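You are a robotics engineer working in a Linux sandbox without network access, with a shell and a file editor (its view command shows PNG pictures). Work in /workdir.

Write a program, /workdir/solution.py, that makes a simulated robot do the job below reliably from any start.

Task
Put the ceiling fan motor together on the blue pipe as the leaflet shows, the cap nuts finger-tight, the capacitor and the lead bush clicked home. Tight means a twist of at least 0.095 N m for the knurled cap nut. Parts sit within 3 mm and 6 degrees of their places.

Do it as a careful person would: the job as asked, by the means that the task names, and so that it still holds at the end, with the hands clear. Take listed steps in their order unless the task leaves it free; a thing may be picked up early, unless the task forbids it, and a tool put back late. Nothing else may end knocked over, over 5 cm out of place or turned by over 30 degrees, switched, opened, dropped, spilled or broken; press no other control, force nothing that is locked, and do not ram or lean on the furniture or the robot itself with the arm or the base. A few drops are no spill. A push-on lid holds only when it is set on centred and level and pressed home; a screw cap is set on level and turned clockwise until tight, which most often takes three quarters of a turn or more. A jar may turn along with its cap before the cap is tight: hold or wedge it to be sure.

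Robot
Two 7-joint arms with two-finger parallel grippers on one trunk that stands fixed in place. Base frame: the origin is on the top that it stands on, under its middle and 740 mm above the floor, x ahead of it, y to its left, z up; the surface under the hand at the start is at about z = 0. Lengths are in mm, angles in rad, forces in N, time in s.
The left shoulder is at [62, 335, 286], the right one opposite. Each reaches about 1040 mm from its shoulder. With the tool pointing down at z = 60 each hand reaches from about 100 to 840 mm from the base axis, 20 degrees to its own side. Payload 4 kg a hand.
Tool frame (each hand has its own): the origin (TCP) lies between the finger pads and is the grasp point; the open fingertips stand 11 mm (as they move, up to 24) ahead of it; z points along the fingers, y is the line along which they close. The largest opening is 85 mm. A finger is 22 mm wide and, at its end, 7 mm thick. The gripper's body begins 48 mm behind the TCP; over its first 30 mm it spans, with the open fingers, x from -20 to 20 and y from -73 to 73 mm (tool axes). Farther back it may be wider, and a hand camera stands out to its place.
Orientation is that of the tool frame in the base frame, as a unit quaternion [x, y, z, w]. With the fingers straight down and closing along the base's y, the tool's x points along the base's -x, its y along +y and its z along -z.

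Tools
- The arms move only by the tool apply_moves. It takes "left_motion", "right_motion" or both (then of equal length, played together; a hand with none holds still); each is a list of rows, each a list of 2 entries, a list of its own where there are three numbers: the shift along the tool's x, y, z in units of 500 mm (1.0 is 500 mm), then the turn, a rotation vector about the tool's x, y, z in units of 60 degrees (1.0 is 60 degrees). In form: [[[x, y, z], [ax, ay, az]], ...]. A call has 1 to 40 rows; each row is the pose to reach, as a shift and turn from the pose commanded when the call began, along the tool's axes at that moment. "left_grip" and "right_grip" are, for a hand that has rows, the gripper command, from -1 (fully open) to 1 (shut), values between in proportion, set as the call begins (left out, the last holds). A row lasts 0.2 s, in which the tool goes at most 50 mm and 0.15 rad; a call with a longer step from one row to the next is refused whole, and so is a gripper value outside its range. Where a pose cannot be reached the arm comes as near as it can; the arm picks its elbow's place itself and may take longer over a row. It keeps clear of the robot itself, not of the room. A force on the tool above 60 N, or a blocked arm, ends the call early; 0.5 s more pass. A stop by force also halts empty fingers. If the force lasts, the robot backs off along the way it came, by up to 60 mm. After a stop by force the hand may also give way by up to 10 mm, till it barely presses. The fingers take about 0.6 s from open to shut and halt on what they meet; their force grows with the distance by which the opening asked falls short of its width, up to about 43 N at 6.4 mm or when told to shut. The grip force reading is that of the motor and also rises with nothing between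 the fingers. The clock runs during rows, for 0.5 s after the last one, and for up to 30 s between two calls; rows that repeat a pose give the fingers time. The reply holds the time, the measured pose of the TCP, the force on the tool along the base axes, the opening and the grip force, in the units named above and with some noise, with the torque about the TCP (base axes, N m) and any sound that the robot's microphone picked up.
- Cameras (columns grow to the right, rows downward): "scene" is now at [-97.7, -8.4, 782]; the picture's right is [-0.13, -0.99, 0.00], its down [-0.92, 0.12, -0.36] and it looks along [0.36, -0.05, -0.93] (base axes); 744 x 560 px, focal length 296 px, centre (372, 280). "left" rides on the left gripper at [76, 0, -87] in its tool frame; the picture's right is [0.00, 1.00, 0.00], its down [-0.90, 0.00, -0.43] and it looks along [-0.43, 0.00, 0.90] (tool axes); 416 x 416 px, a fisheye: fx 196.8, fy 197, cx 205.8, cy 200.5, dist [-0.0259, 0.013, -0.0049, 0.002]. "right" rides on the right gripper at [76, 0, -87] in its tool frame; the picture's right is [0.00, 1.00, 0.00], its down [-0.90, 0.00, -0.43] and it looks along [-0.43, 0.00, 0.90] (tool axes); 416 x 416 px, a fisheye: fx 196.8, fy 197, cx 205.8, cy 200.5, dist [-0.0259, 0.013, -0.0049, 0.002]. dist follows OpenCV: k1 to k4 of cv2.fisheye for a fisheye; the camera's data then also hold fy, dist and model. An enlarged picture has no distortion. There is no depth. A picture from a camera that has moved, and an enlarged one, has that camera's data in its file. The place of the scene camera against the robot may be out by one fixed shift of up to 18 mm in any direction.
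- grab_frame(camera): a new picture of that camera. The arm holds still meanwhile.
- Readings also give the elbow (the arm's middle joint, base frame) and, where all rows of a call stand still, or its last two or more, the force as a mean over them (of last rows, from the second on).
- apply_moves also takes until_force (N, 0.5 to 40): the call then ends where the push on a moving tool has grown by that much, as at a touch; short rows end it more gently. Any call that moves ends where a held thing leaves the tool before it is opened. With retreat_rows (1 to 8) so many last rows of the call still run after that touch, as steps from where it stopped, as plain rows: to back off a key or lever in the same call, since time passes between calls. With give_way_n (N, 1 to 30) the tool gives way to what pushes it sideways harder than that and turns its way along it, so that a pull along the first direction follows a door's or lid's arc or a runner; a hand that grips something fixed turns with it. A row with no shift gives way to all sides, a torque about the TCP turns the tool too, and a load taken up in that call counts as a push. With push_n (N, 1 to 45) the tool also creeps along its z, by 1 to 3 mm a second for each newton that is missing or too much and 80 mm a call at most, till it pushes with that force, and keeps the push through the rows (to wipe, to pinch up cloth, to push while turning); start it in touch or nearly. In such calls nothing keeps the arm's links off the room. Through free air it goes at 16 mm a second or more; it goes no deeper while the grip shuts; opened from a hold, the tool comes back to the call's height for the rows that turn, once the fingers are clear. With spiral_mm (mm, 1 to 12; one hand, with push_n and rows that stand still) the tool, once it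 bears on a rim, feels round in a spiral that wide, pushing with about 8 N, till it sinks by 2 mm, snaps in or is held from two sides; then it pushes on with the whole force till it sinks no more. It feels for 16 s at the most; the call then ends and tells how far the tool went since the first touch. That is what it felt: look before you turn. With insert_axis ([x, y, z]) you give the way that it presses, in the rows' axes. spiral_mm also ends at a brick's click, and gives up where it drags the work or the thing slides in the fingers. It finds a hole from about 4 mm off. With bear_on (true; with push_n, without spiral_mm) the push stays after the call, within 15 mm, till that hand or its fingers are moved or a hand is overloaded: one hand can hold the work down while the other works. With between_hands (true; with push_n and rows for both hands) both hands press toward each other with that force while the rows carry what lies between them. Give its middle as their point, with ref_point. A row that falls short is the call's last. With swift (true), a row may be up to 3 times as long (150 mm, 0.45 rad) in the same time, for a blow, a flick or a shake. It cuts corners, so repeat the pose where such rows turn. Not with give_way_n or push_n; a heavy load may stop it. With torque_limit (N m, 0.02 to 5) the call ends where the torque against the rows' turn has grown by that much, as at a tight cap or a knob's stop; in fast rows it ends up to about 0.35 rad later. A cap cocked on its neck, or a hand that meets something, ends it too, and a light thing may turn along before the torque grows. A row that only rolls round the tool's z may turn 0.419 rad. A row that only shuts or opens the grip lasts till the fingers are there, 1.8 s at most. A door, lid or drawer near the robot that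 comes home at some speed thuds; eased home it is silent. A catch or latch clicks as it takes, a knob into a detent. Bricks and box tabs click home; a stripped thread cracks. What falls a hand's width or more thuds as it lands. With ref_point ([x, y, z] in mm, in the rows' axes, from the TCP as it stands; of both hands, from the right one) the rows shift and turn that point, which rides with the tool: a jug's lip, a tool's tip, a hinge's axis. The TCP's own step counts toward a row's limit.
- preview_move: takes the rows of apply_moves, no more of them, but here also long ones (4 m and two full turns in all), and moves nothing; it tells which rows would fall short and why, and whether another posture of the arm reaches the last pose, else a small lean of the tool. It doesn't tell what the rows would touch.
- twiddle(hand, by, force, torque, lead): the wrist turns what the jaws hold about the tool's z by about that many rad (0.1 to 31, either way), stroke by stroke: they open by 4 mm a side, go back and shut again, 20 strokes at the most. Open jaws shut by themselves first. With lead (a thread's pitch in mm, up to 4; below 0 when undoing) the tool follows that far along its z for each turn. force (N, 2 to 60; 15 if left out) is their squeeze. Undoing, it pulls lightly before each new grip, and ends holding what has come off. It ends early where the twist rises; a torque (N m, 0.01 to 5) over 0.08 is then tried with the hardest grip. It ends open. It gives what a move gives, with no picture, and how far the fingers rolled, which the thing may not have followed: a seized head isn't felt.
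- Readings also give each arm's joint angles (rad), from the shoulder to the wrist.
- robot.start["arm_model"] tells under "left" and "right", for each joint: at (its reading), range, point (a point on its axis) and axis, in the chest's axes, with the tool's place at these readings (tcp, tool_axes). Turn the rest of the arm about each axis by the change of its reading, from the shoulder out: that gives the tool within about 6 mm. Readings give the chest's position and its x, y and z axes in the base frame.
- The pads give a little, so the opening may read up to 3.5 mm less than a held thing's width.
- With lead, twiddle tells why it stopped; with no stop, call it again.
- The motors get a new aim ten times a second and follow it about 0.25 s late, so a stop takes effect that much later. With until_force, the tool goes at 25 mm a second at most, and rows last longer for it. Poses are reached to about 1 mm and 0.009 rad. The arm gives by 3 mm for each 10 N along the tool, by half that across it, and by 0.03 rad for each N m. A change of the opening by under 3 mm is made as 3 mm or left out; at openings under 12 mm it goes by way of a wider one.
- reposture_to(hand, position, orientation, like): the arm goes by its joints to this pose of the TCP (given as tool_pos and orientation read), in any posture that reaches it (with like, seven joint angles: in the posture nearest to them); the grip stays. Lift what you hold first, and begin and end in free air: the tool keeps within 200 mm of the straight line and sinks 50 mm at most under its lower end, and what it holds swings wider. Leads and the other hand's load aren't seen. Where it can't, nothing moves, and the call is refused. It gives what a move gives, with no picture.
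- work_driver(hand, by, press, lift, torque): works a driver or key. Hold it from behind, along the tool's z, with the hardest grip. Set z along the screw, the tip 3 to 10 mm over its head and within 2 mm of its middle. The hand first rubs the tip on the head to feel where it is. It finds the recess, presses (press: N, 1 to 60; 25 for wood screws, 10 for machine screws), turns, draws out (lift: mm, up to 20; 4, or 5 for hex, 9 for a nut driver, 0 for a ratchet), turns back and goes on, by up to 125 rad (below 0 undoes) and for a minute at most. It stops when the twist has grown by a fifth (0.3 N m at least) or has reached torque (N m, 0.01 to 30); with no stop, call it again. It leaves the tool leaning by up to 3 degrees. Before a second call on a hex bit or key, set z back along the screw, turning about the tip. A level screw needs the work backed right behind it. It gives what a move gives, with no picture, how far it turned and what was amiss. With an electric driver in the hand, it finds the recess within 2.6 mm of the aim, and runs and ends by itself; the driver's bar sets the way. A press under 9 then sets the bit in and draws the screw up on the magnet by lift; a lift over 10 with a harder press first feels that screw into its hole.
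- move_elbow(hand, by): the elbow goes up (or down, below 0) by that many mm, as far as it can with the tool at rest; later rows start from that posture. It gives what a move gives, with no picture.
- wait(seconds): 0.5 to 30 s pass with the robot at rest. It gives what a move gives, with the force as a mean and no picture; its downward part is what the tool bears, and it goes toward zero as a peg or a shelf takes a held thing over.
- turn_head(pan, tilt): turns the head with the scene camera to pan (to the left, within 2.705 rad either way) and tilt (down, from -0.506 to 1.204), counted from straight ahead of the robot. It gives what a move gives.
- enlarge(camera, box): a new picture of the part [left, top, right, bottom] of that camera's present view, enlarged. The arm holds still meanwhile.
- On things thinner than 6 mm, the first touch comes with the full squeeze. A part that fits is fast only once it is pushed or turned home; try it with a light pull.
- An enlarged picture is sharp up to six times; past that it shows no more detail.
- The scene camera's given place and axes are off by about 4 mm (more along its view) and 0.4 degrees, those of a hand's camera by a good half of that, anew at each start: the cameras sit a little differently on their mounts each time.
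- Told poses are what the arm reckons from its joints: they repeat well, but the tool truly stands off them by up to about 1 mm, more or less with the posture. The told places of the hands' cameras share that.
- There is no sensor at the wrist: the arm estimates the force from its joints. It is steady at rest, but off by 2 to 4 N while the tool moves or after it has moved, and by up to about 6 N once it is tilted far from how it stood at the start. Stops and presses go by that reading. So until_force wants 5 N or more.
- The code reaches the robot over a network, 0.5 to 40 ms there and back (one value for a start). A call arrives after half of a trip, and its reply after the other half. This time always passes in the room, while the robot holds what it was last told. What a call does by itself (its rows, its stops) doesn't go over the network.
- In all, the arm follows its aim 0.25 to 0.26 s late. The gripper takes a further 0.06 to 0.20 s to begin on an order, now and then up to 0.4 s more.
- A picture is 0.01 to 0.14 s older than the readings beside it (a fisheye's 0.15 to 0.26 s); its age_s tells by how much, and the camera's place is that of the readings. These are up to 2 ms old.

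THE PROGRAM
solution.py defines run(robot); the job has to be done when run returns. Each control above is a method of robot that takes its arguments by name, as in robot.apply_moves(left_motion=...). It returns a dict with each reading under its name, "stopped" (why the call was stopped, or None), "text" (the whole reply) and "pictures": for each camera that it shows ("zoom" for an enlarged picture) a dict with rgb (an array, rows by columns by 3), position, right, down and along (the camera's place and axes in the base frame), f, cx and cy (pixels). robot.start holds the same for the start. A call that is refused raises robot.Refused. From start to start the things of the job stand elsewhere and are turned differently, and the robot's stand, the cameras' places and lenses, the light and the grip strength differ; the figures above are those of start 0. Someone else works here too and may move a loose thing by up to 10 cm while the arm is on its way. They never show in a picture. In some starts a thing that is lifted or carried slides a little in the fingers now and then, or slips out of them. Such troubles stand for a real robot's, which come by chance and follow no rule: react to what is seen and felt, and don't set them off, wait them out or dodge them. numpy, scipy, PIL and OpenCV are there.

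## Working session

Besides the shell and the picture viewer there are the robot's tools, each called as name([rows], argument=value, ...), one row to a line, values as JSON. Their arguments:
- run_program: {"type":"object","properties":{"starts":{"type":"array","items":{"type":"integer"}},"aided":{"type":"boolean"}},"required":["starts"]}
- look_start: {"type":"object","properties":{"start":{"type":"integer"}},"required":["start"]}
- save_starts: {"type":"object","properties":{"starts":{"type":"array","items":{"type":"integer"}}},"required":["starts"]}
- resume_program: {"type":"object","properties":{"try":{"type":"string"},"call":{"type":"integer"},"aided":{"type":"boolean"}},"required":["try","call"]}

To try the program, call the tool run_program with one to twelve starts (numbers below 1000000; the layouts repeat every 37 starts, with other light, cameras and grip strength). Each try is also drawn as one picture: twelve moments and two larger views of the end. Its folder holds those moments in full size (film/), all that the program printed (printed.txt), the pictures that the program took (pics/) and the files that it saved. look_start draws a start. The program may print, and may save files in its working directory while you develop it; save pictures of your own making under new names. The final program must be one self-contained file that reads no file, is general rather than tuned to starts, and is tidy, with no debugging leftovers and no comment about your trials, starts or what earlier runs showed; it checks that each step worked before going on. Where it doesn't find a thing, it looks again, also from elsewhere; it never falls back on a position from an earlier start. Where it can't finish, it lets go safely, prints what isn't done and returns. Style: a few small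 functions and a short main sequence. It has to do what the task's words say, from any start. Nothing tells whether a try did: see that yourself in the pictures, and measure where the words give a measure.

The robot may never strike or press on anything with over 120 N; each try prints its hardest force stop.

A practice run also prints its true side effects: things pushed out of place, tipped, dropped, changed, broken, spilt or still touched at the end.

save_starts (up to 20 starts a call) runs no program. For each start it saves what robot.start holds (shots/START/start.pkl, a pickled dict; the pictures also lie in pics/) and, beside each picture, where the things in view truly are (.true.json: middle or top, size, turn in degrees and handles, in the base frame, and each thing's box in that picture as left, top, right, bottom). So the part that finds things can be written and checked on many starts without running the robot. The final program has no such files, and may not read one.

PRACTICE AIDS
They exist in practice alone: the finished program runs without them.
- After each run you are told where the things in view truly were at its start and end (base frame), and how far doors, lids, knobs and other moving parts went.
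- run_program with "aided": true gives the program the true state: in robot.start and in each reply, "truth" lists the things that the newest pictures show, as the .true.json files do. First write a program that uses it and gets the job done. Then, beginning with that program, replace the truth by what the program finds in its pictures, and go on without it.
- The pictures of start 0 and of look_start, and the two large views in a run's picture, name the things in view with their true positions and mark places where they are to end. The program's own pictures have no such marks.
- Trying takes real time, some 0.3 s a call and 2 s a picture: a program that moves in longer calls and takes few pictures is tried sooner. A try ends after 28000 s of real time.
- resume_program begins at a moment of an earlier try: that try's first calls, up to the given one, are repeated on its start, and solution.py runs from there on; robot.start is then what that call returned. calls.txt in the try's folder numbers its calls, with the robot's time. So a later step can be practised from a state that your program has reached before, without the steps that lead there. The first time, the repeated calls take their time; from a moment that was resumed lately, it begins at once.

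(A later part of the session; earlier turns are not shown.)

```bash
cd /workdir && wc -l src/*.py && cat src/a_*.py src/b_*.py
```

```text
   93 src/a_geometry.py
  130 src/b_parts.py
  207 src/c_vision.py
  127 src/d_arm.py
   89 src/e_bench.py
  130 src/f_steps.py
  438 src/g_shop.py
 1214 total
"""Puts the ceiling fan motor together on the blue pipe, in the order of its leaflet.

Lengths are in mm and angles in rad. A pose is a 4 x 4 matrix in the base frame. The pose
of a part has its origin in the middle of the part's foot and its z along the part's axis.
"""
from dataclasses import dataclass
from itertools import product

import cv2
import numpy as np
from numpy.linalg import inv
from scipy.ndimage import gaussian_filter1d
from scipy.spatial.transform import Rotation

UP = np.array([0., 0., 1.])
FULL_TURN = tuple(np.arange(24) * np.pi / 12)


class Failed(Exception):
    """A move or a step did not work."""


# ---------------------------------------------------------------- poses

def shift(x=0., y=0., z=0.):
    return np.array([[1, 0, 0, x], [0, 1, 0, y], [0, 0, 1, z], [0, 0, 0, 1.]])


def turn(x=0., y=0., z=0.):
    pose = np.eye(4)
    pose[:3, :3] = cv2.Rodrigues(np.array([x, y, z], float))[0]
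    return pose


def at(pose):
    return pose[:3, 3]


def spin(pose):
    return Rotation.from_matrix(pose[:3, :3]).as_rotvec()


def heading(pose):
    return np.arctan2(pose[1, 0], pose[0, 0])


def carry(pose, points):
    return np.asarray(points) @ pose[:3, :3].T + at(pose)


def length(vectors):
    return np.linalg.norm(vectors, axis=-1)


def unit(vectors):
    return vectors / length(vectors)[..., None]


def apart(a, b):
    """Distance between two poses, seen from above."""
    return length(at(a)[:2] - at(b)[:2])


def alike(a, b, distance, angle):
    return length(at(a) - at(b)) < distance and np.trace(a[:3, :3].T @ b[:3, :3]) > 1 + 2 * np.cos(angle)


def at_height(pose, z):
    return shift(z=z - pose[2, 3]) @ pose


def pointing(yaw, lean=0.):
    """Fingers down with the hand camera towards yaw; a positive lean raises the camera."""
    return turn(z=yaw) @ turn(y=-lean) @ np.diag([1., -1, -1, 1])


def ring(radius, x=0., count=16):
    angles = np.arange(count) * 2 * np.pi / count
    return np.column_stack([x + radius * np.cos(angles), radius * np.sin(angles)])


def disc(radius):
    return np.vstack([ring(radius, count=10), ring(radius / 2, count=5)])


def patch(xs, ys):
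    return np.array(list(product(xs, ys)), float)


def raised(points, z):
    return np.column_stack([points, np.full(len(points), z)])


# ---------------------------------------------------------------- the things on the table

@dataclass
class Kind:
    """What a thing looks like, what room it takes and how it is held."""
    solids: tuple             # upright tubes: x, y, inner radius, outer radius, bottom, top
    level: float              # height of the marks
    marks: tuple = ()         # (colour, points seen from above), the first round; '-red' is any but red
    yaws: tuple = (0.,)       # headings that look different
    least: float = .5         # how well the marks must agree
    edges: tuple = ()
    width: float = 0.         # between the pads
    grip: float = 2.          # height of the fingertips over the foot
    sides: tuple = FULL_TURN  # where the hand camera may be
    lean: float = .55         # how far the hand may lean against the axis while fitting it

    @property
    def radius(self):
        return max(np.hypot(x, y) + outer for x, y, _, outer, _, _ in self.solids)


def rod(radius, top, x=0., y=0., bottom=0.):
    return x, y, -1e3, radius, bottom, top


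def edge(contrast, *profile, xy=(0, 0)):
    """The outline of a turned shape, a profile of (radius, height); a radius below 0 is a hole's."""
    return np.array(contrast), np.array(profile, float), np.array([*xy, 0.])


LIGHT, RED, BRASS, BLUE, STEEL = np.array([[.6, .6, .6], [.8, -.8, 0], [.4, .4, -.8], [-.6, 0, .6], [0, .5, .8]])
STUDS = 53.4 * np.array([(1, 1), (-1, -1), (1, -1), (-1, 1)])
STUD_ENDS = tuple(edge(STEEL, (2.4, 97.5), (3, 96.9), (3, 90), xy=xy) for xy in STUDS)
SHAFT_END = edge(-LIGHT, (3.4, 162.7)),
CUP = 31.5
HALF_TURN = tuple(np.arange(36) * np.pi / 36)

LEAFLET = Kind(
    (rod(100, 0),), 10, yaws=tuple(np.radians(a + b) for a in range(0, 360, 90) for b in range(-15, 16, 3)),
    marks=(('neutral', disc(8)), ('neutral', patch((-6, 4), range(-195, 196, 15))),
           ('table', patch((-22,), range(-195, 196, 15))), ('table', patch((-10, 0), (-240, 240)))))
KINDS = {
    'housing': Kind(
        (rod(69, 44), (0, 0, 56.5, 69, 0, 83), (0, 0, 56.5, 83, 70, 83), *(rod(3, 98, *xy, 83) for xy in STUDS),
         *(rod(14, 4, x) for x in (-82, 82))), 83,
        marks=(('brown', ring(75, count=32)), ('grey', ring(61, count=32)), ('-brown', ring(92))),
        edges=(edge(RED, (83, 83)), edge(-RED, (66.2, 83)), edge(LIGHT, (21.05, 50)))),
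    'cover': Kind(
        (rod(83, 3.6), rod(63, 11), rod(23, 24)), 3, width=45, grip=13,
        marks=(('brown', np.vstack([ring(79, count=32), ring(32)])), ('-brown', ring(88, count=32))),
        edges=(edge(RED, (83, 0), (83, 3.5)), edge(LIGHT, (22.5, 24)),
               *(edge(-RED, (-3.6, 0), (-3.6, 3.5), xy=xy) for xy in STUDS))),
    'stator': Kind(
        (rod(56, 40), rod(7, 118)), 36, width=12, grip=86,
        edges=(edge(-LIGHT, (3.4, 118)), edge(LIGHT, (11.15, 37)))),
    'leaning stator': Kind(
        (rod(56, 60), rod(35, 122)), 36, least=.42, width=12, grip=86,
        marks=(('warm', np.vstack([ring(46, count=32), ring(31)])), ('-warm', disc(18)), ('-warm', ring(66)))),
    'rail': Kind(
        tuple(rod(24, 11, x) for x in range(-60, 61, 30)), 6, yaws=HALF_TURN,
        marks=(('warm', disc(10)), ('warm', patch(range(-72, 73, 12), (-16, 16))),
               ('-warm', patch(range(-72, 73, 12), (-29, 29))), ('-warm', patch((-90, 90), (-10, 0, 10))))),
    'rest': Kind(
        (rod(35, 25),), 25,
        marks=(('wood', ring(29)), ('wood', ring(25)), ('wood', ring(18)), ('table', ring(48)))),
    'clip': Kind(
        (rod(11, 16), rod(17, 16, CUP)), 16, yaws=tuple(np.arange(48) * np.pi / 24), width=21, grip=3,
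        marks=(('white', ring(8.5)), ('white', ring(15, CUP)), ('-white', disc(3)),
               ('-white', np.vstack([ring(15)[3:-2], ring(21, CUP)[np.r_[-5:6]]]))),
        edges=(edge(LIGHT, (10.5, 16)), edge(-LIGHT, (6.3, 16)), edge(LIGHT, (16.7, 16), xy=(CUP, 0))),
        sides=tuple(np.radians((-20, 0, 20, 160, 180, 200)))),
    'capacitor': Kind(
        (rod(13.5, 48),), 48, width=27, grip=26, lean=.1,
        marks=(('white', ring(12.5)), ('neutral', disc(9)), ('-white', disc(9)), ('-neutral', ring(19)),
               ('table', ring(40))),
        edges=(edge(-LIGHT, (11.4, 48)),)),
    'lying capacitor': Kind(
        tuple(rod(15, 27, x) for x in (-13, 0, 13)), 17, yaws=HALF_TURN, least=.42, width=27, grip=4, sides=(0, np.pi),
        marks=(('grey', disc(9)), ('white', patch(range(-20, 21, 5), (-4, 4))),
               ('grey', patch(range(-20, 21, 5), (-9, 9))), ('table', patch(range(-20, 21, 5), (-19, 19))),
               ('-white', patch((-29, 29), (-8, 0, 8))))),
    'blue bearing': Kind(
        (rod(17.5, 11),), 11, width=35,
        marks=(('blue', ring(12.5)), ('-blue', ring(20)), ('-blue', disc(5))),
        edges=(edge(-BLUE, (10.4, 11)), edge(BLUE, (14.7, 11)))),
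    'black bearing': Kind(
        (rod(16, 10),), 10, width=32, grip=4,
        marks=(('dark', ring(11)), ('grey', ring(14.6)), ('-dark', ring(7.4)), ('-dark', ring(23))),
        edges=(edge(LIGHT, (8.8, 10)), edge(-LIGHT, (13.2, 10)))),
    'spacer': Kind(
        (rod(11, 9),), 9, width=22,
        marks=(('brass', ring(9.6)), ('-brass', ring(20)), ('-brass', disc(4))),
        edges=(edge(BRASS, (11, 0), (11, 9)), edge(-LIGHT, (8.2, 9)))),
    'bush': Kind(
        (rod(10, 14),), 7, least=.8, width=20, grip=3, lean=.1,
        marks=(('dark', disc(8)), ('-dark', ring(18)), ('-neutral', ring(21))),
        edges=(edge(-LIGHT, (10, 0), (10, 13), (9, 14)), edge(-LIGHT, (3, 14)))),
    'nut': Kind(
        (rod(7, 15),), 7, width=13.5, grip=3.5, lean=.1,
        marks=(('brass', disc(5)), ('-brass', ring(14))),
        edges=(edge(BRASS, (6.9, 0), (6.9, 8), (6.7, 10), (5.9, 12.2), (4.5, 13.8), (2.4, 14.8), (0, 15)),)),
    'washer': Kind(
        (rod(7, 3),), 18, width=14, grip=-1.5, sides=(0, np.pi), lean=.8,
        marks=(('red', ring(5.2)), ('-red', ring(11))),
        edges=(edge(RED, (7.1, 0), (7.1, 3)), edge(-RED, (-3.3, 0), (-3.3, 3)))),
}


@dataclass(eq=False)
class Thing:
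    name: str
    pose: np.ndarray
    score: float = 1.

    @property
    def kind(self):
        return KINDS[self.name]

    def solids(self):
        """Its tubes in the base frame."""
        tubes = np.array(self.kind.solids, float)
        middles = carry(self.pose, raised(tubes[:, :2], 0))
        return np.column_stack([middles[:, :2], tubes[:, 2:4], tubes[:, 4:] + self.pose[2, 3]])

    def rims(self):
        """Points round it and under it."""
        rims = [raised(ring(outer, x, 12), min(top, 30)) for x, _, _, outer, _, top in self.kind.solids]
        return carry(self.pose, np.vstack([*rims, np.zeros(3)]))
```

```bash
cd /workdir && cat src/c_*.py
```

```text
# ---------------------------------------------------------------- seeing

def project(view, points):
    rays = np.asarray(points, float) - view['position']
    x, y, z = rays @ view['right'], rays @ view['down'], rays @ view['along']
    scale = 1 / np.maximum(z, 1e-3)
    if view.get('model') == 'fisheye':
        angle = np.arctan2(np.hypot(x, y), z)
        scale = angle * np.polyval([*view['dist'][::-1], 1], angle ** 2) / (np.hypot(x, y) + 1e-9)
    return np.stack([view['cx'] + view['f'] * x * scale, view['cy'] + view['f'] * y * scale], -1)


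def carried_view(pose, view):
    axes = {name: pose[:3, :3] @ view[name] for name in ('right', 'down', 'along')}
    return dict(view, position=carry(pose, view['position']), **axes)


def corrected(view, error):
    """The view with its camera shifted and turned by six numbers, in the camera's own axes."""
    axes = np.array([view['right'], view['down'], view['along']])
    right, down, along = turn(*error[3:])[:3, :3] @ axes
    return dict(view, position=view['position'] + error[:3] @ axes, right=right, down=down, along=along)


def colours_at(view, pixels):
    """Logarithms of red, green and blue at a two-dimensional array of pixels; nan off the picture."""
    pixels = np.clip(pixels - .5, -9, 9999).astype(np.float32)
    return cv2.remap(np.log(view['rgb'].astype(np.float32) + 4), pixels[..., 0], pixels[..., 1],
                     cv2.INTER_LINEAR, borderValue=(np.nan,) * 3)


HUES = {'table': [(-.2, -.24), (-.13, -.33)], 'neutral': [(0, -.08), (-.05, .08)], 'brown': [(.33, -.19)],
        'wood': [(.27, -.52)], 'brass': [(.22, -.95), (0, -.7), (.05, -1.1)], 'copper': [(.58, -.75)],
        'red': [(.74, -.27)], 'blue': [(-.3, .45)], 'pipe': [(-.75, .2)]}


def sort_colours(image):
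    """A mask for each colour; hue and brightness are judged against the green of the table."""
    seen = ~np.isnan(image).any(-1)
    image = np.nan_to_num(image)
    hue = image[..., ::2] - image[..., 1:2]
    green = seen & (length(hue - HUES['table'][0]) < .12)
    if green.sum() > 500:
        hue += HUES['table'][0] - np.median(hue[green], 0) + (.02, 0)
    nearest = np.argmin([np.min([length((hue - h) * (1, .6)) for h in hues], 0) for hues in HUES.values()], 0)
    masks = {name: seen & (nearest == i) for i, name in enumerate(HUES)}
    table = masks['table'].astype(np.float32)
    total, weight = (cv2.blur(cv2.blur(x, (61, 61)), (61, 61)) for x in (image[..., 1] * table, table))
    usual = (image[..., 1] * table).sum() / (table.sum() + 1)
    bright = image[..., 1] - (total + .01 * usual) / (weight + .01)
    masks['dark'] = (masks['neutral'] | masks['table']) & (bright < -.45)
    masks['table'] &= abs(bright) < .45
    masks['grey'] = masks['neutral'] & (bright > -.35)
    masks['white'] = masks['neutral'] & (bright > .3)
    masks['warm'] = masks['copper'] | masks['brown'] | masks['wood'] | masks['red']
    return {name: cv2.GaussianBlur(mask.astype(np.float32), (0, 0), .7) for name, mask in masks.items()}


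class Plan:
    """The table seen from straight above, a pixel to the millimetre, sorted into colours."""
    LEVEL = 10.

    def __init__(self, views, low, high):
        self.eye, self.low = views[0]['position'], np.round(low)
        self.xy = np.stack(np.meshgrid(*map(np.arange, self.low, high), indexing='ij'), -1)
        points = np.dstack([self.xy, np.full(self.xy.shape[:2], self.LEVEL)])
        image = np.full(points.shape, np.nan, np.float32)
        for view in views:
            image = np.where(np.isnan(image), colours_at(view, project(view, points)), image)
        for border in image[0], image[-1], image[:, 0], image[:, -1]:
            border[:] = np.nan
        self.masks = sort_colours(image)

    def share(self, colour, points):
        """How much of each set of points (on the last but one axis) has this colour."""
        mask = self.masks[colour.lstrip('-')]
        index = np.clip(np.round(points - self.low).astype(int), 0, np.array(mask.shape) - 1)
        share = mask[index[..., 0], index[..., 1]].mean(-1)
        return 1 - share if colour[0] == '-' else share

    def slide(self, xy, level, new_level):
        """Where the line of sight through xy at one height is at another."""
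        return self.eye[:2] + (xy - self.eye[:2]) * (self.eye[2] - new_level) / (self.eye[2] - level)

    def table(self):
        """The lowest and highest x and y of the table top."""
        _, labels, stats, _ = cv2.connectedComponentsWithStats((cv2.blur(self.masks['table'], (9, 9)) > .7).astype(np.uint8))
        points = self.xy[labels == 1 + np.argmax(stats[1:, cv2.CC_STAT_AREA])]
        return self.slide(np.percentile(points, (.2, 99.8), axis=0), self.LEVEL, 0)

    def find(self, kind):
        """(score, pose) of the places that show the marks of this kind, the best first."""
        scale = (self.eye[2] - self.LEVEL) / (self.eye[2] - kind.level)
        (colour, points), step = kind.marks[0], 1 + int(kind.radius // 50)
        size = int(2 * abs(points).max()) + 5
        near = cv2.blur(self.masks[colour], (size, size)) > .06
        near &= cv2.blur(self.masks['table'], (size + 80, size + 80)) > .1
        spots, found = self.xy[::step, ::step][near[::step, ::step]], []
        first = self.share(colour, spots[:, None] + points * scale)
        for yaw in kind.yaws:
            xy, score = spots[first > kind.least], first[first > kind.least]
            for colour, points in kind.marks[1:]:
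                score = score * self.share(colour, xy[:, None] + points @ turn(z=yaw)[:2, :2].T * scale)
                xy, score = xy[score > kind.least], score[score > kind.least]
            found.append(np.column_stack([score, xy, np.full(len(xy), yaw)]))
        found, results = np.vstack(found), []
        while len(found):
            best = found[np.argmax(found[:, 0])]
            same = length(found[:, 1:3] - best[1:3]) < 2 * kind.radius
            top = found[same & (found[:, 0] > .93 * best[0]) & (abs(found[:, 3] - best[3]) < .3)].mean(0)
            results.append((best[0], shift(*self.slide(top[1:3], self.LEVEL, kind.level)) @ turn(z=top[3])))
            found = found[~same]
        return results


def likeliest(views, poses, contrast, inside, outside):
    """Of many poses of a thing, the one at which its points inside stand out most from those outside."""
    poses = np.array(poses)

    def shade(view, points):
        placed = points @ poses[:, :3, :3].transpose(0, 2, 1) + poses[:, None, :3, 3]
        return (colours_at(view, project(view, placed)) @ contrast).mean(1)

    return poses[np.argmax(np.nan_to_num(np.min([shade(v, inside) - shade(v, outside) for v in views], 0), nan=-9))]


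def turned_to_studs(views, pose, contrast, height):
    """The pose turned by up to 45 degrees, so that the places of the studs show this contrast."""
    inside, outside = (raised((STUDS[:, None] + points).reshape(-1, 2), height) for points in (disc(2), ring(5.5)))
    return likeliest(views, [pose @ turn(z=yaw) for yaw in np.arange(-.79, .79, .008)], contrast, inside, outside)


def tilted_stator(views, pose):
    """The stator's pose from two views: first the middle of its windings, then the end of its shaft."""
    places = [shift(*x) @ pose for x in product(range(-24, 25, 2), range(-24, 25, 2), range(-6, 28, 3))]
    windings, others = (raised(np.vstack([ring(r, count=24) for r in radii]), 36) for radii in ((31, 43, 49), (21, 62)))
    middle = likeliest(views, places, RED, windings, others) @ shift(z=36)
    tilts = [middle @ turn(x, y) for x, y in product(np.arange(-.54, .55, .015), repeat=2)]
    poses = [tilt @ shift(z=z - 36) for tilt in tilts for z in (-5, -2.5, 0, 2.5, 5)]
    return likeliest(views, poses, -LIGHT, raised(disc(2.5), 118), raised(ring(4.3), 118))


POINTS = 60


def outline(view, pose, edges):
    """Points of these edges as the view sees them, with their tangents and contrasts."""
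    out = raised(ring(1, count=POINTS), 0) @ pose[:3, :3].T
    along, points = np.cross(pose[:3, 2], out), []
    for _, profile, middle in edges:
        radius, height = profile.T
        stack = carry(pose, middle) + abs(radius)[:, None, None] * out + height[:, None, None] * pose[:3, 2]
        across = np.cross(along, view['position'] - stack.mean(0))
        points.append(stack[np.argmax((stack * across).sum(-1) * np.sign(radius[0]), 0), np.arange(POINTS)])
    return np.vstack(points), np.tile(along, (len(edges), 1)), np.repeat([e[0] for e in edges], POINTS, 0)


def find_edges(view, pose, edges, reach):
    """Where the picture shows each outline point, within reach mm: pixels, normals, found or not.

    The normals are scaled to the error that is expected: a pixel or 0.2 mm."""
    points, tangents, contrasts = outline(view, pose, edges)
    pixels, scale = project(view, points), view['f'] / length(points.mean(0) - view['position'])
    along = unit(project(view, points + .1 * tangents) - pixels)
    normals, span = along[:, ::-1] * (-1, 1), max(2, reach * scale)
    steps = np.arange(-span - 2, span + 2.1, .5)
    lines = pixels[:, None] + normals[:, None] * steps[:, None]
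    profile = np.mean([colours_at(view, lines + k * along[:, None]) for k in (-1.5, 0, 1.5)], 0)
    fall = -np.nan_to_num(gaussian_filter1d((profile * contrasts[:, None]).sum(-1), 2, axis=1, order=1))
    peak = 4 + np.argmax(fall[:, 4:-4], 1)
    before, top, after = (fall[np.arange(len(peak)), peak + k] for k in (-1, 0, 1))
    offset = steps[peak] + np.clip(.25 * (before - after) / np.minimum(before - 2 * top + after, -1e-9), -.5, .5)
    found = (top >= before) & (top >= after) & (top > .015)
    return pixels + normals * offset[:, None], normals / max(1, .2 * scale), found


def fit(model, spread, reach):
    """Fits model(x), a list of (view, pose, edges), to the pictures; x is expected within spread of 0.

    Each edge may also look a little too wide or narrow. Returns x and the share of the outline confirmed."""
    spread, x = np.array(spread, float), np.zeros(len(spread))
    for span in reach * np.array([1, .7, .4, .2, .15, .15]):
        pixels, normals, found = map(np.concatenate, zip(*(find_edges(*m, span) for m in model(x * spread))))

        def miss(x):
            drawn = np.vstack([project(m[0], outline(*m)[0]) for m in model(x * spread)])
            return ((drawn - pixels) * normals).sum(1)

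        left, widths = miss(x), .7 * np.repeat(np.eye(len(found) // POINTS), POINTS, 0)
        slopes = np.column_stack([(miss(x + 1e-3 * d) - left) / 1e-3 for d in np.eye(len(x))] + [widths])
        prior, step = np.pad(x, (0, widths.shape[1])), np.zeros(slopes.shape[1])
        for scale in np.geomspace(2 * max(np.median(abs(left)), 1), 1, 8):
            weight = .2 * found / (1 + ((left + slopes @ step) / scale) ** 2) ** 2
            step = np.linalg.solve(slopes.T @ (weight[:, None] * slopes) + np.eye(len(step)), -slopes.T @ (weight * left) - prior)
        x = x + step[:len(x)]
    return x * spread, np.mean(found & (abs(left + slopes @ step) < 1))


def refine(views, pose, edges, spread, reach=3.):
    """The pose, shifted and turned in its own axes until its edges lie on those in the views, and how well."""
    def moved(x):
        return pose @ shift(*x[:3]) @ turn(*x[3:])

    x, quality = fit(lambda x: [(view, moved(x), edges) for view in views], spread, reach)
    return moved(x), quality
```

```bash
cd /workdir && cat src/d_*.py src/e_*.py
```

```text
# ---------------------------------------------------------------- an arm

UPPER_ARM, FOREARM, HAND = 420.8, 314.4, 309.5
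LIMITS = np.array([3, 2.15, 3, 2.5, 3, 2, 3])
OPEN = 85.


def fingertip(gap):
    """How far the fingertips stand ahead of the TCP."""
    return np.sqrt(56 ** 2 - (gap / 2 - 6.2) ** 2) - 31.8


def hand_balls(poses, gap):
    """Balls (x, y, z, radius) that fill the hand and its camera at each of these poses."""
    half, tip = gap / 2, fingertip(gap)
    side = [(x, half + 3.5, tip - z, 4) for x in (-7, 7) for z in (4, 12)]
    side += [(0, half + 7, tip - 22, 13), (0, half + 8, tip - 38, 13), (0, half + 24, tip - 53, 14),
             (0, 56 + .12 * gap, -76, 14), (0, 25, -68, 20), (58, 30, -152, 27)]
    middle = [(0, 0, -68, 20), (0, 0, -115, 40), (-35, 0, -102, 22), (45, 0, -110, 25), (81, 0, -99, 22),
              (58, 0, -152, 27), (0, 0, -170, 46), (0, 0, -240, 46), (0, 0, -HAND, 50)]
    balls = np.vstack([side, np.array(side) * (1, -1, 1, 1), middle])
    return np.vstack([np.column_stack([carry(pose, balls[:, :3]), balls[:, 3]]) for pose in poses])


class Arm:
    def __init__(self, robot, side):
        self.robot, self.side, self.left = robot, side, 1 if side == 'left' else -1
        self.shoulder = np.array([60., 330. * self.left, 286.])
        self.heard_snap = False
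        self.call('wait', seconds=.5)
        self.lens = carried_view(inv(self.pose), robot.grab_frame(camera=side)['pictures'][side])
        self.lens_error = np.zeros(6)
        self.load = None    # the thing in the fingers, with its pose in the tool frame
        self.parked = False

    def call(self, control, **arguments):
        """Returns why the control was stopped, if it was."""
        try:
            self.reply = getattr(self.robot, control)(**arguments)
        except self.robot.Refused as refusal:
            raise Failed(f'{control} was refused: {refusal}')
        self.gap = self.reply[f'{self.side}_finger_gap']
        self.pose = shift(*self.reply[f'{self.side}_tool_pos'])
        self.pose[:3, :3] = Rotation.from_quat(self.reply[f'{self.side}_orientation']).as_matrix()
        self.heard_snap |= 'snap' in self.reply['text'].partition('heard:')[2]
        return self.reply['stopped']

    def joints_for(self, pose):
        """Joint angles that reach the pose with the elbow up, or None."""
        wrist = at(pose) - HAND * pose[:3, 2] - self.shoulder
        reach, swing = length(wrist), np.arctan2(wrist[1], wrist[0])
        if not 250 < reach < 730:
            return None
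        shoulder = np.arccos(wrist[2] / reach) - np.arccos((UPPER_ARM ** 2 + reach ** 2 - FOREARM ** 2) / (2 * UPPER_ARM * reach))
        elbow = np.arccos((reach ** 2 - UPPER_ARM ** 2 - FOREARM ** 2) / (2 * UPPER_ARM * FOREARM))
        hand = (turn(z=swing) @ turn(y=shoulder + elbow)).T @ pose @ turn(z=np.pi)
        way = 1 if hand[0, 2] >= 0 else -1
        return np.array([swing, shoulder, 0, elbow, np.arctan2(way * hand[1, 2], way * hand[0, 2]),
                         way * np.arccos(np.clip(hand[2, 2], -1, 1)), np.arctan2(way * hand[2, 1], -way * hand[2, 0])])

    def pose_for(self, joints):
        swing, shoulder, _, elbow, twist, bend, roll = joints
        wrist = shift(*self.shoulder) @ turn(z=swing) @ turn(y=shoulder) @ shift(z=UPPER_ARM) @ turn(y=elbow) @ shift(z=FOREARM)
        return wrist @ turn(z=twist) @ turn(y=bend) @ turn(z=roll - np.pi) @ shift(z=HAND)

    def jump(self, pose):
        """Goes to the pose by the joints."""
        signs = (-1, 1, 1, 1, 1, 1, 1) if self.left > 0 else (1, 1, -1, 1, -1, 1, -1)
        self.parked = False
        stopped = self.call('reposture_to', hand=self.side, position=at(pose).tolist(),
                            orientation=Rotation.from_matrix(pose[:3, :3]).as_quat().tolist(),
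                            like=(self.joints_for(pose) * signs).tolist())
        if stopped:
            raise Failed(stopped)

    def rows(self, poses):
        changes = [inv(self.pose) @ pose for pose in poses]
        return {f'{self.side}_motion': [[(at(c) / 500).tolist(), (spin(c) * 3 / np.pi).tolist()] for c in changes]}

    def line(self, goal, step):
        change = inv(self.pose) @ goal
        count = min(int(max(length(at(change)) / step, length(spin(change)) / .14)) + 1, 39)
        return [self.pose @ shift(*at(change) * t) @ turn(*spin(change) * t) for t in np.arange(1, count + 1) / count]

    def move(self, goal, step=40.):
        """Goes to the pose in a straight line through free air."""
        stopped = self.call('apply_moves', **self.rows(self.line(goal, step) + [goal]))
        if stopped or not alike(self.pose, goal, 6, .06):
            raise Failed(stopped or 'the arm fell short')

    def feel(self, goal, force=7., step=2.):
        """Goes slowly towards the pose until it meets this force."""
        self.call('apply_moves', until_force=force, **self.rows(self.line(goal, step)))

    def spiral(self):
        """Feels round for the way down."""
        self.call('apply_moves', push_n=10, spiral_mm=4, insert_axis=(-self.pose[2, :3]).tolist(), **self.rows([self.pose]))

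    def can_follow(self, poses):
        return 'fall short' not in self.robot.preview_move(**self.rows(poses))['text']

    def grip(self, gap):
        if abs(gap - self.gap) > 3:
            self.call('apply_moves', **{f'{self.side}_grip': 1 - 2 * gap / OPEN}, **self.rows([self.pose]))

    def holds(self, kind):
        return kind.width - 4.5 < self.gap < kind.width + 2.5

    def foot(self):
        """How high the foot of the load is."""
        return (self.pose @ self.load.pose)[2, 3]

    def camera(self, pose):
        return carried_view(pose, self.lens)

    def look(self, points):
        """An enlarged picture of these points from the hand's camera."""
        pixels = project(self.camera(self.pose), points)
        middle = np.clip((pixels.max(0) + pixels.min(0)) / 2, 35, 381)
        half = max(35, np.ptp(pixels, axis=0).max() / 2 + 12)
        box = np.clip([*(middle - half), *(middle + half)], 0, 416)
        return corrected(self.robot.enlarge(camera=self.side, box=box.tolist())['pictures']['zoom'], self.lens_error)

    def look_at(self, pose, edges):
        return self.look(outline(self.camera(self.pose), pose, edges)[0])


# ---------------------------------------------------------------- what is known of the table

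ROBOT = np.array([rod(52, 75), rod(34, 135, 36, bottom=100), rod(35, 200, -10), rod(40, 400, -45, bottom=200),
                  rod(52, 340, 60, 330), rod(52, 340, 60, -330)])


class Bench:
    def __init__(self, plan):
        housings, leaflets = plan.find(KINDS['housing']), plan.find(LEAFLET)
        if not housings or not leaflets:
            raise Failed('the housing or the leaflet is not to be seen')
        self.leaflet = leaflets[0][1]
        right = np.round(heading(self.leaflet) / (np.pi / 2) - 1) * np.pi / 2
        self.housing = Thing('housing', housings[0][1] @ turn(z=right))
        self.walls = plan.table()
        self.fixed, self.loose = [self.housing], []
        self.unseen = self.bare = np.zeros((0, 2))

    def room(self, balls, loose):
        """The distance from each ball to each obstacle: tubes, the leaflet on its easel, and the walls."""
        x, y, inner, outer, bottom, top = np.vstack([ROBOT] + [thing.solids() for thing in self.fixed + loose]).T
        radial = np.hypot(balls[:, :1] - x, balls[:, 1:2] - y)
        side, level = np.maximum(inner - radial, radial - outer), np.maximum(bottom - balls[:, 2:3], balls[:, 2:3] - top)
        tubes = np.where((side > 0) & (level > 0), np.hypot(side, level), np.maximum(side, level))
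        x, y, z = carry(inv(self.leaflet), balls[:, :3]).T
        leaflet = np.max([.5 * z - .866 * (x + 16), abs(y) - 222, z - 268, x - 190], 0)
        walls = np.minimum(balls[:, :2] - self.walls[0] + (100, 0), self.walls[1] - balls[:, :2]).min(1)
        return np.column_stack([tubes, leaflet, np.where(balls[:, 2] > 30, walls, 99)]) - balls[:, 3:]

    def others(self, thing):
        """What the hand has to keep clear of when it takes this thing."""
        return [other for other in self.loose if other is not thing and (thing.name, other.name) != ('washer', 'rail')]

    def hidden(self, eye, point, loose):
        line = point + (eye - point) * np.linspace(.1, 1, 120)[:, None] ** 2
        return self.room(raised(line, 0), loose)[:, :-1].min() < 0

    def update(self, plan):
        """Takes in the things that the plan shows, and forgets those whose places it shows bare."""
        found = []
        for name, kind in KINDS.items():
            for score, pose in plan.find(kind) if kind.marks and name != 'housing' else ():
                if not self.hidden(plan.eye, at(pose) + kind.level * UP, found):
                    found.append(Thing(name, pose, score))
        for old in self.loose:
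            place = plan.slide(at(old.pose)[:2], old.kind.level, plan.LEVEL) + disc(old.kind.radius)
            renewed = any(new.name.split()[-1] == old.name.split()[-1] and apart(new.pose, old.pose) < old.kind.radius + 15 for new in found)
            if not renewed and plan.share('table', place) < .9:
                found.append(old)
        for washer in found:
            if washer.name == 'washer' and washer not in self.loose:
                settle_washer(washer, plan, [thing for thing in found if thing.name == 'rail'])
        self.loose = found
        self.unseen = self.unseen[plan.share('table', plan.slide(self.unseen, 0, plan.LEVEL)[:, None] + disc(12)) < .9]

    def start_over(self, plan):
        """Takes in a plan of the whole table."""
        self.walls, self.leaflet = plan.table(), (plan.find(LEAFLET) or [(0, self.leaflet)])[0][1]
        grid = patch(*(np.arange(low + 15, high - 10, 20) for low, high in self.walls.T))
        self.unseen, self.loose = grid, []
        self.update(plan)
        self.unseen = self.unseen[self.room(raised(raised(self.unseen, 2), 0), self.loose).min(1) > 5]
        self.bare = grid[plan.share('table', grid[:, None] + np.vstack([disc(30), ring(50)])) > .97]

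    def likeliest_hiding_place(self):
        crowd = (length(self.unseen[:, None] - self.unseen) < 80).sum(1)
        return self.unseen[np.argmax(np.minimum(crowd, 15) - length(self.unseen - at(self.housing.pose)[:2]) / 30)]

    def mark_seen(self, eye, middle):
        distances = length(self.unseen - middle)
        self.unseen = self.unseen[[d > 110 or d > 25 and self.hidden(eye, np.append(xy, 3), self.loose)
                                   for xy, d in zip(self.unseen, distances)]]

    def free_spots(self, radius):
        """Bare places with room for a thing this big, those near the housing first."""
        spots = self.bare[self.room(raised(raised(self.bare, 40), radius + 35), self.loose).min(1) > 0]
        spots = spots[self.room(raised(raised(spots, 2), radius + 45), self.loose).min(1) > 0]
        return spots[np.argsort(length(spots - at(self.housing.pose)[:2]))]


def settle_washer(washer, plan, rails):
    """A washer lies on the ridge of its rail, and is taken across that, or else it lies on the table."""
    xy = at(washer.pose)[:2]
    washer.pose = shift(*plan.slide(xy, washer.kind.level, 3))
    for rail in rails:
        if (abs(carry(inv(rail.pose), np.append(xy, 0))) < (110, 12, 1)).all():
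            washer.pose = shift(*xy, 15) @ turn(z=heading(rail.pose))
```

```bash
cd /workdir && cat src/f_*.py
```

```text
# ---------------------------------------------------------------- the steps of the leaflet

@dataclass(eq=False)
class Step:
    """Heights are those of the part's foot; xy and the guide are in the housing's frame."""
    name: str
    home: float               # where it ends
    held: float               # where it comes to rest in the fingers
    entry: float              # where it can first meet something
    guide: tuple              # edges to aim it by, and their height
    xy: tuple = (0., 0.)
    yaws: tuple = FULL_TURN   # the headings it may have
    finish: str = ''

    def seat(self, housing, yaw):
        return housing @ shift(*self.xy, self.home) @ turn(z=yaw)


FLANGE, SHAFT = (KINDS['housing'].edges + STUD_ENDS, 0), (SHAFT_END, 0)
STEPS = (
    Step('black bearing', 44, 46.5, 98, FLANGE),
    Step('stator', 45, 45, 98, (KINDS['black bearing'].edges, 44)),
    Step('spacer', 82, 91, 163, SHAFT),
    Step('blue bearing', 91, 92.5, 163, SHAFT),
    Step('cover', 83, 83, 163, FLANGE, yaws=FULL_TURN[::6]),
    *(Step('washer', 86.6, 88.5, 98, ((end,), 0), xy) for xy, end in zip(STUDS, STUD_ENDS)),
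    *(Step('nut', 90, 96, 98, ((end,), 0), xy, finish='screw') for xy, end in zip(STUDS, STUD_ENDS)),
    Step('clip', 111, 111, 163, SHAFT, yaws=(0.,)),
    Step('capacitor', 114, 118.8, 163, (KINDS['clip'].edges, 111), (CUP, 0), finish='click'),
    Step('bush', 153, 153.8, 163, SHAFT, finish='click'))


# ---------------------------------------------------------------- choosing how to go about it

CLEAR = 190.    # fingertips and loads travel at this height
SPARE = 12.     # the fingers open this much wider than the part
LEANS = (0, .17, -.17, .35, -.35, .52, -.52, .75, -.75)


@dataclass
class Grasp:
    arm: Arm
    thing: Thing       # as it is known on the table
    part: Thing        # as it will be held: a lying capacitor may be taken as one that is to stand
    grip: np.ndarray   # the tool in the part's frame

    @property
    def pose(self):
        return self.part.pose @ self.grip


def grip_pose(kind, side, lean):
    """The tool in the frame of a part, with the lower corner of the fingertips close beside the part's axis."""
    inset = min(11 * np.cos(lean), 2.5 / max(np.tan(abs(lean)), 1e-6))
    tips = shift(np.sign(lean) * (11 * np.cos(lean) - inset), 0, kind.grip + 11 * abs(np.sin(lean)))
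    return turn(z=side) @ tips @ pointing(0, lean) @ shift(z=-fingertip(kind.width))


def ways_to_hold(thing):
    """(cost, part, grip) of each way to take a thing."""
    lying = thing.name == 'lying capacitor'
    for side, lean in product(thing.kind.sides, LEANS):
        grip = grip_pose(thing.kind, side, lean)
        if thing.name == 'washer' and thing.pose[2, 3] < 5:
            grip = shift(z=2) @ grip
        yield 15 * lying + 2 * (lean != 0) + 12 * lean ** 2, thing, grip
    for end, lean in product((0, np.pi) * lying, (1.13, .96, .8)):
        part = Thing('capacitor', thing.pose @ turn(z=end) @ shift(-24, 0, 13.5) @ turn(y=np.pi / 2))
        yield 5 * (1.13 - lean), part, shift(z=24) @ pointing(0, lean) @ shift(z=5.5 - fingertip(27))


def lifted(pose, load=None):
    """The pose raised until the fingertips and the load are at travelling height."""
    lowest = min(carry(pose, (0, 0, 24))[2], (pose @ load.pose)[2, 3] if load else np.inf)
    return shift(z=max(0, CLEAR - lowest)) @ pose


def way_to_pick(pose, load):
    """The grasp, the pose from which it is aimed, and the one above that."""
    hover = pose @ shift(z=-60)
    return [pose, hover, lifted(hover, load)]


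def way_to_fit(seat, step, load):
    """The pose with the load at rest, one over it, one from which the guide is seen past the load, and one above."""
    rest, over = (at_height(seat, z) @ inv(load.pose) for z in (step.held, step.entry + 25))
    aside = shift(*unit(over[:2, 0]) * -(load.kind.solids[0][3] + 15)) @ over
    return [rest, over, aside, lifted(aside, load)]


def between(path, count=5):
    return [shift(*(at(b) - at(a)) * t) @ a for a, b in zip(path, path[1:]) for t in np.arange(count) / count] + path[-1:]


def load_balls(poses, load):
    return raised(np.vstack([Thing(load.name, pose @ load.pose).rims() for pose in poses]), 0)


def crowding(bench, balls, loose):
    """A cost for coming near things; infinite on touching one."""
    room = bench.room(balls, loose).min(0)
    return np.inf if room.min() < -1.5 else .15 * (np.maximum(12 - room, 0) ** 2).sum()


def path_cost(bench, arm, path, gap, loose):
    """What speaks against taking the hand through these poses, the last of them first; infinite if it cannot."""
    joints = [arm.joints_for(pose) for pose in path]
    if any(q is None or (abs(q) > LIMITS).any() for q in joints):
        return np.inf
    balls = hand_balls(between(path), gap)
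    if (balls[:, 2] - 1.2 * balls[:, 3]).min() < -1.5:
        return np.inf
    now = None if arm.parked else arm.joints_for(arm.pose)
    strain = max(0, (np.abs(joints) - LIMITS + .3).max()) + max(0, .55 - min(q[3] for q in joints))
    return (crowding(bench, balls, loose) + 20 * strain + 10 * max(0, np.ptp(joints, axis=0).max() - .9)
            + (3 if now is None else .3 * abs(joints[-1] - now).max()) + .2 * abs(joints[0][6]))


def cheapest(options, further_cost):
    """The best of the (cost, option) pairs once the further cost is added, or None."""
    best, least = None, np.inf
    for cost, option in sorted(options, key=lambda pair: pair[0]):
        if cost >= least:
            break
        cost += further_cost(option, least - cost)
        if cost < least:
            best, least = option, cost
    return best
```

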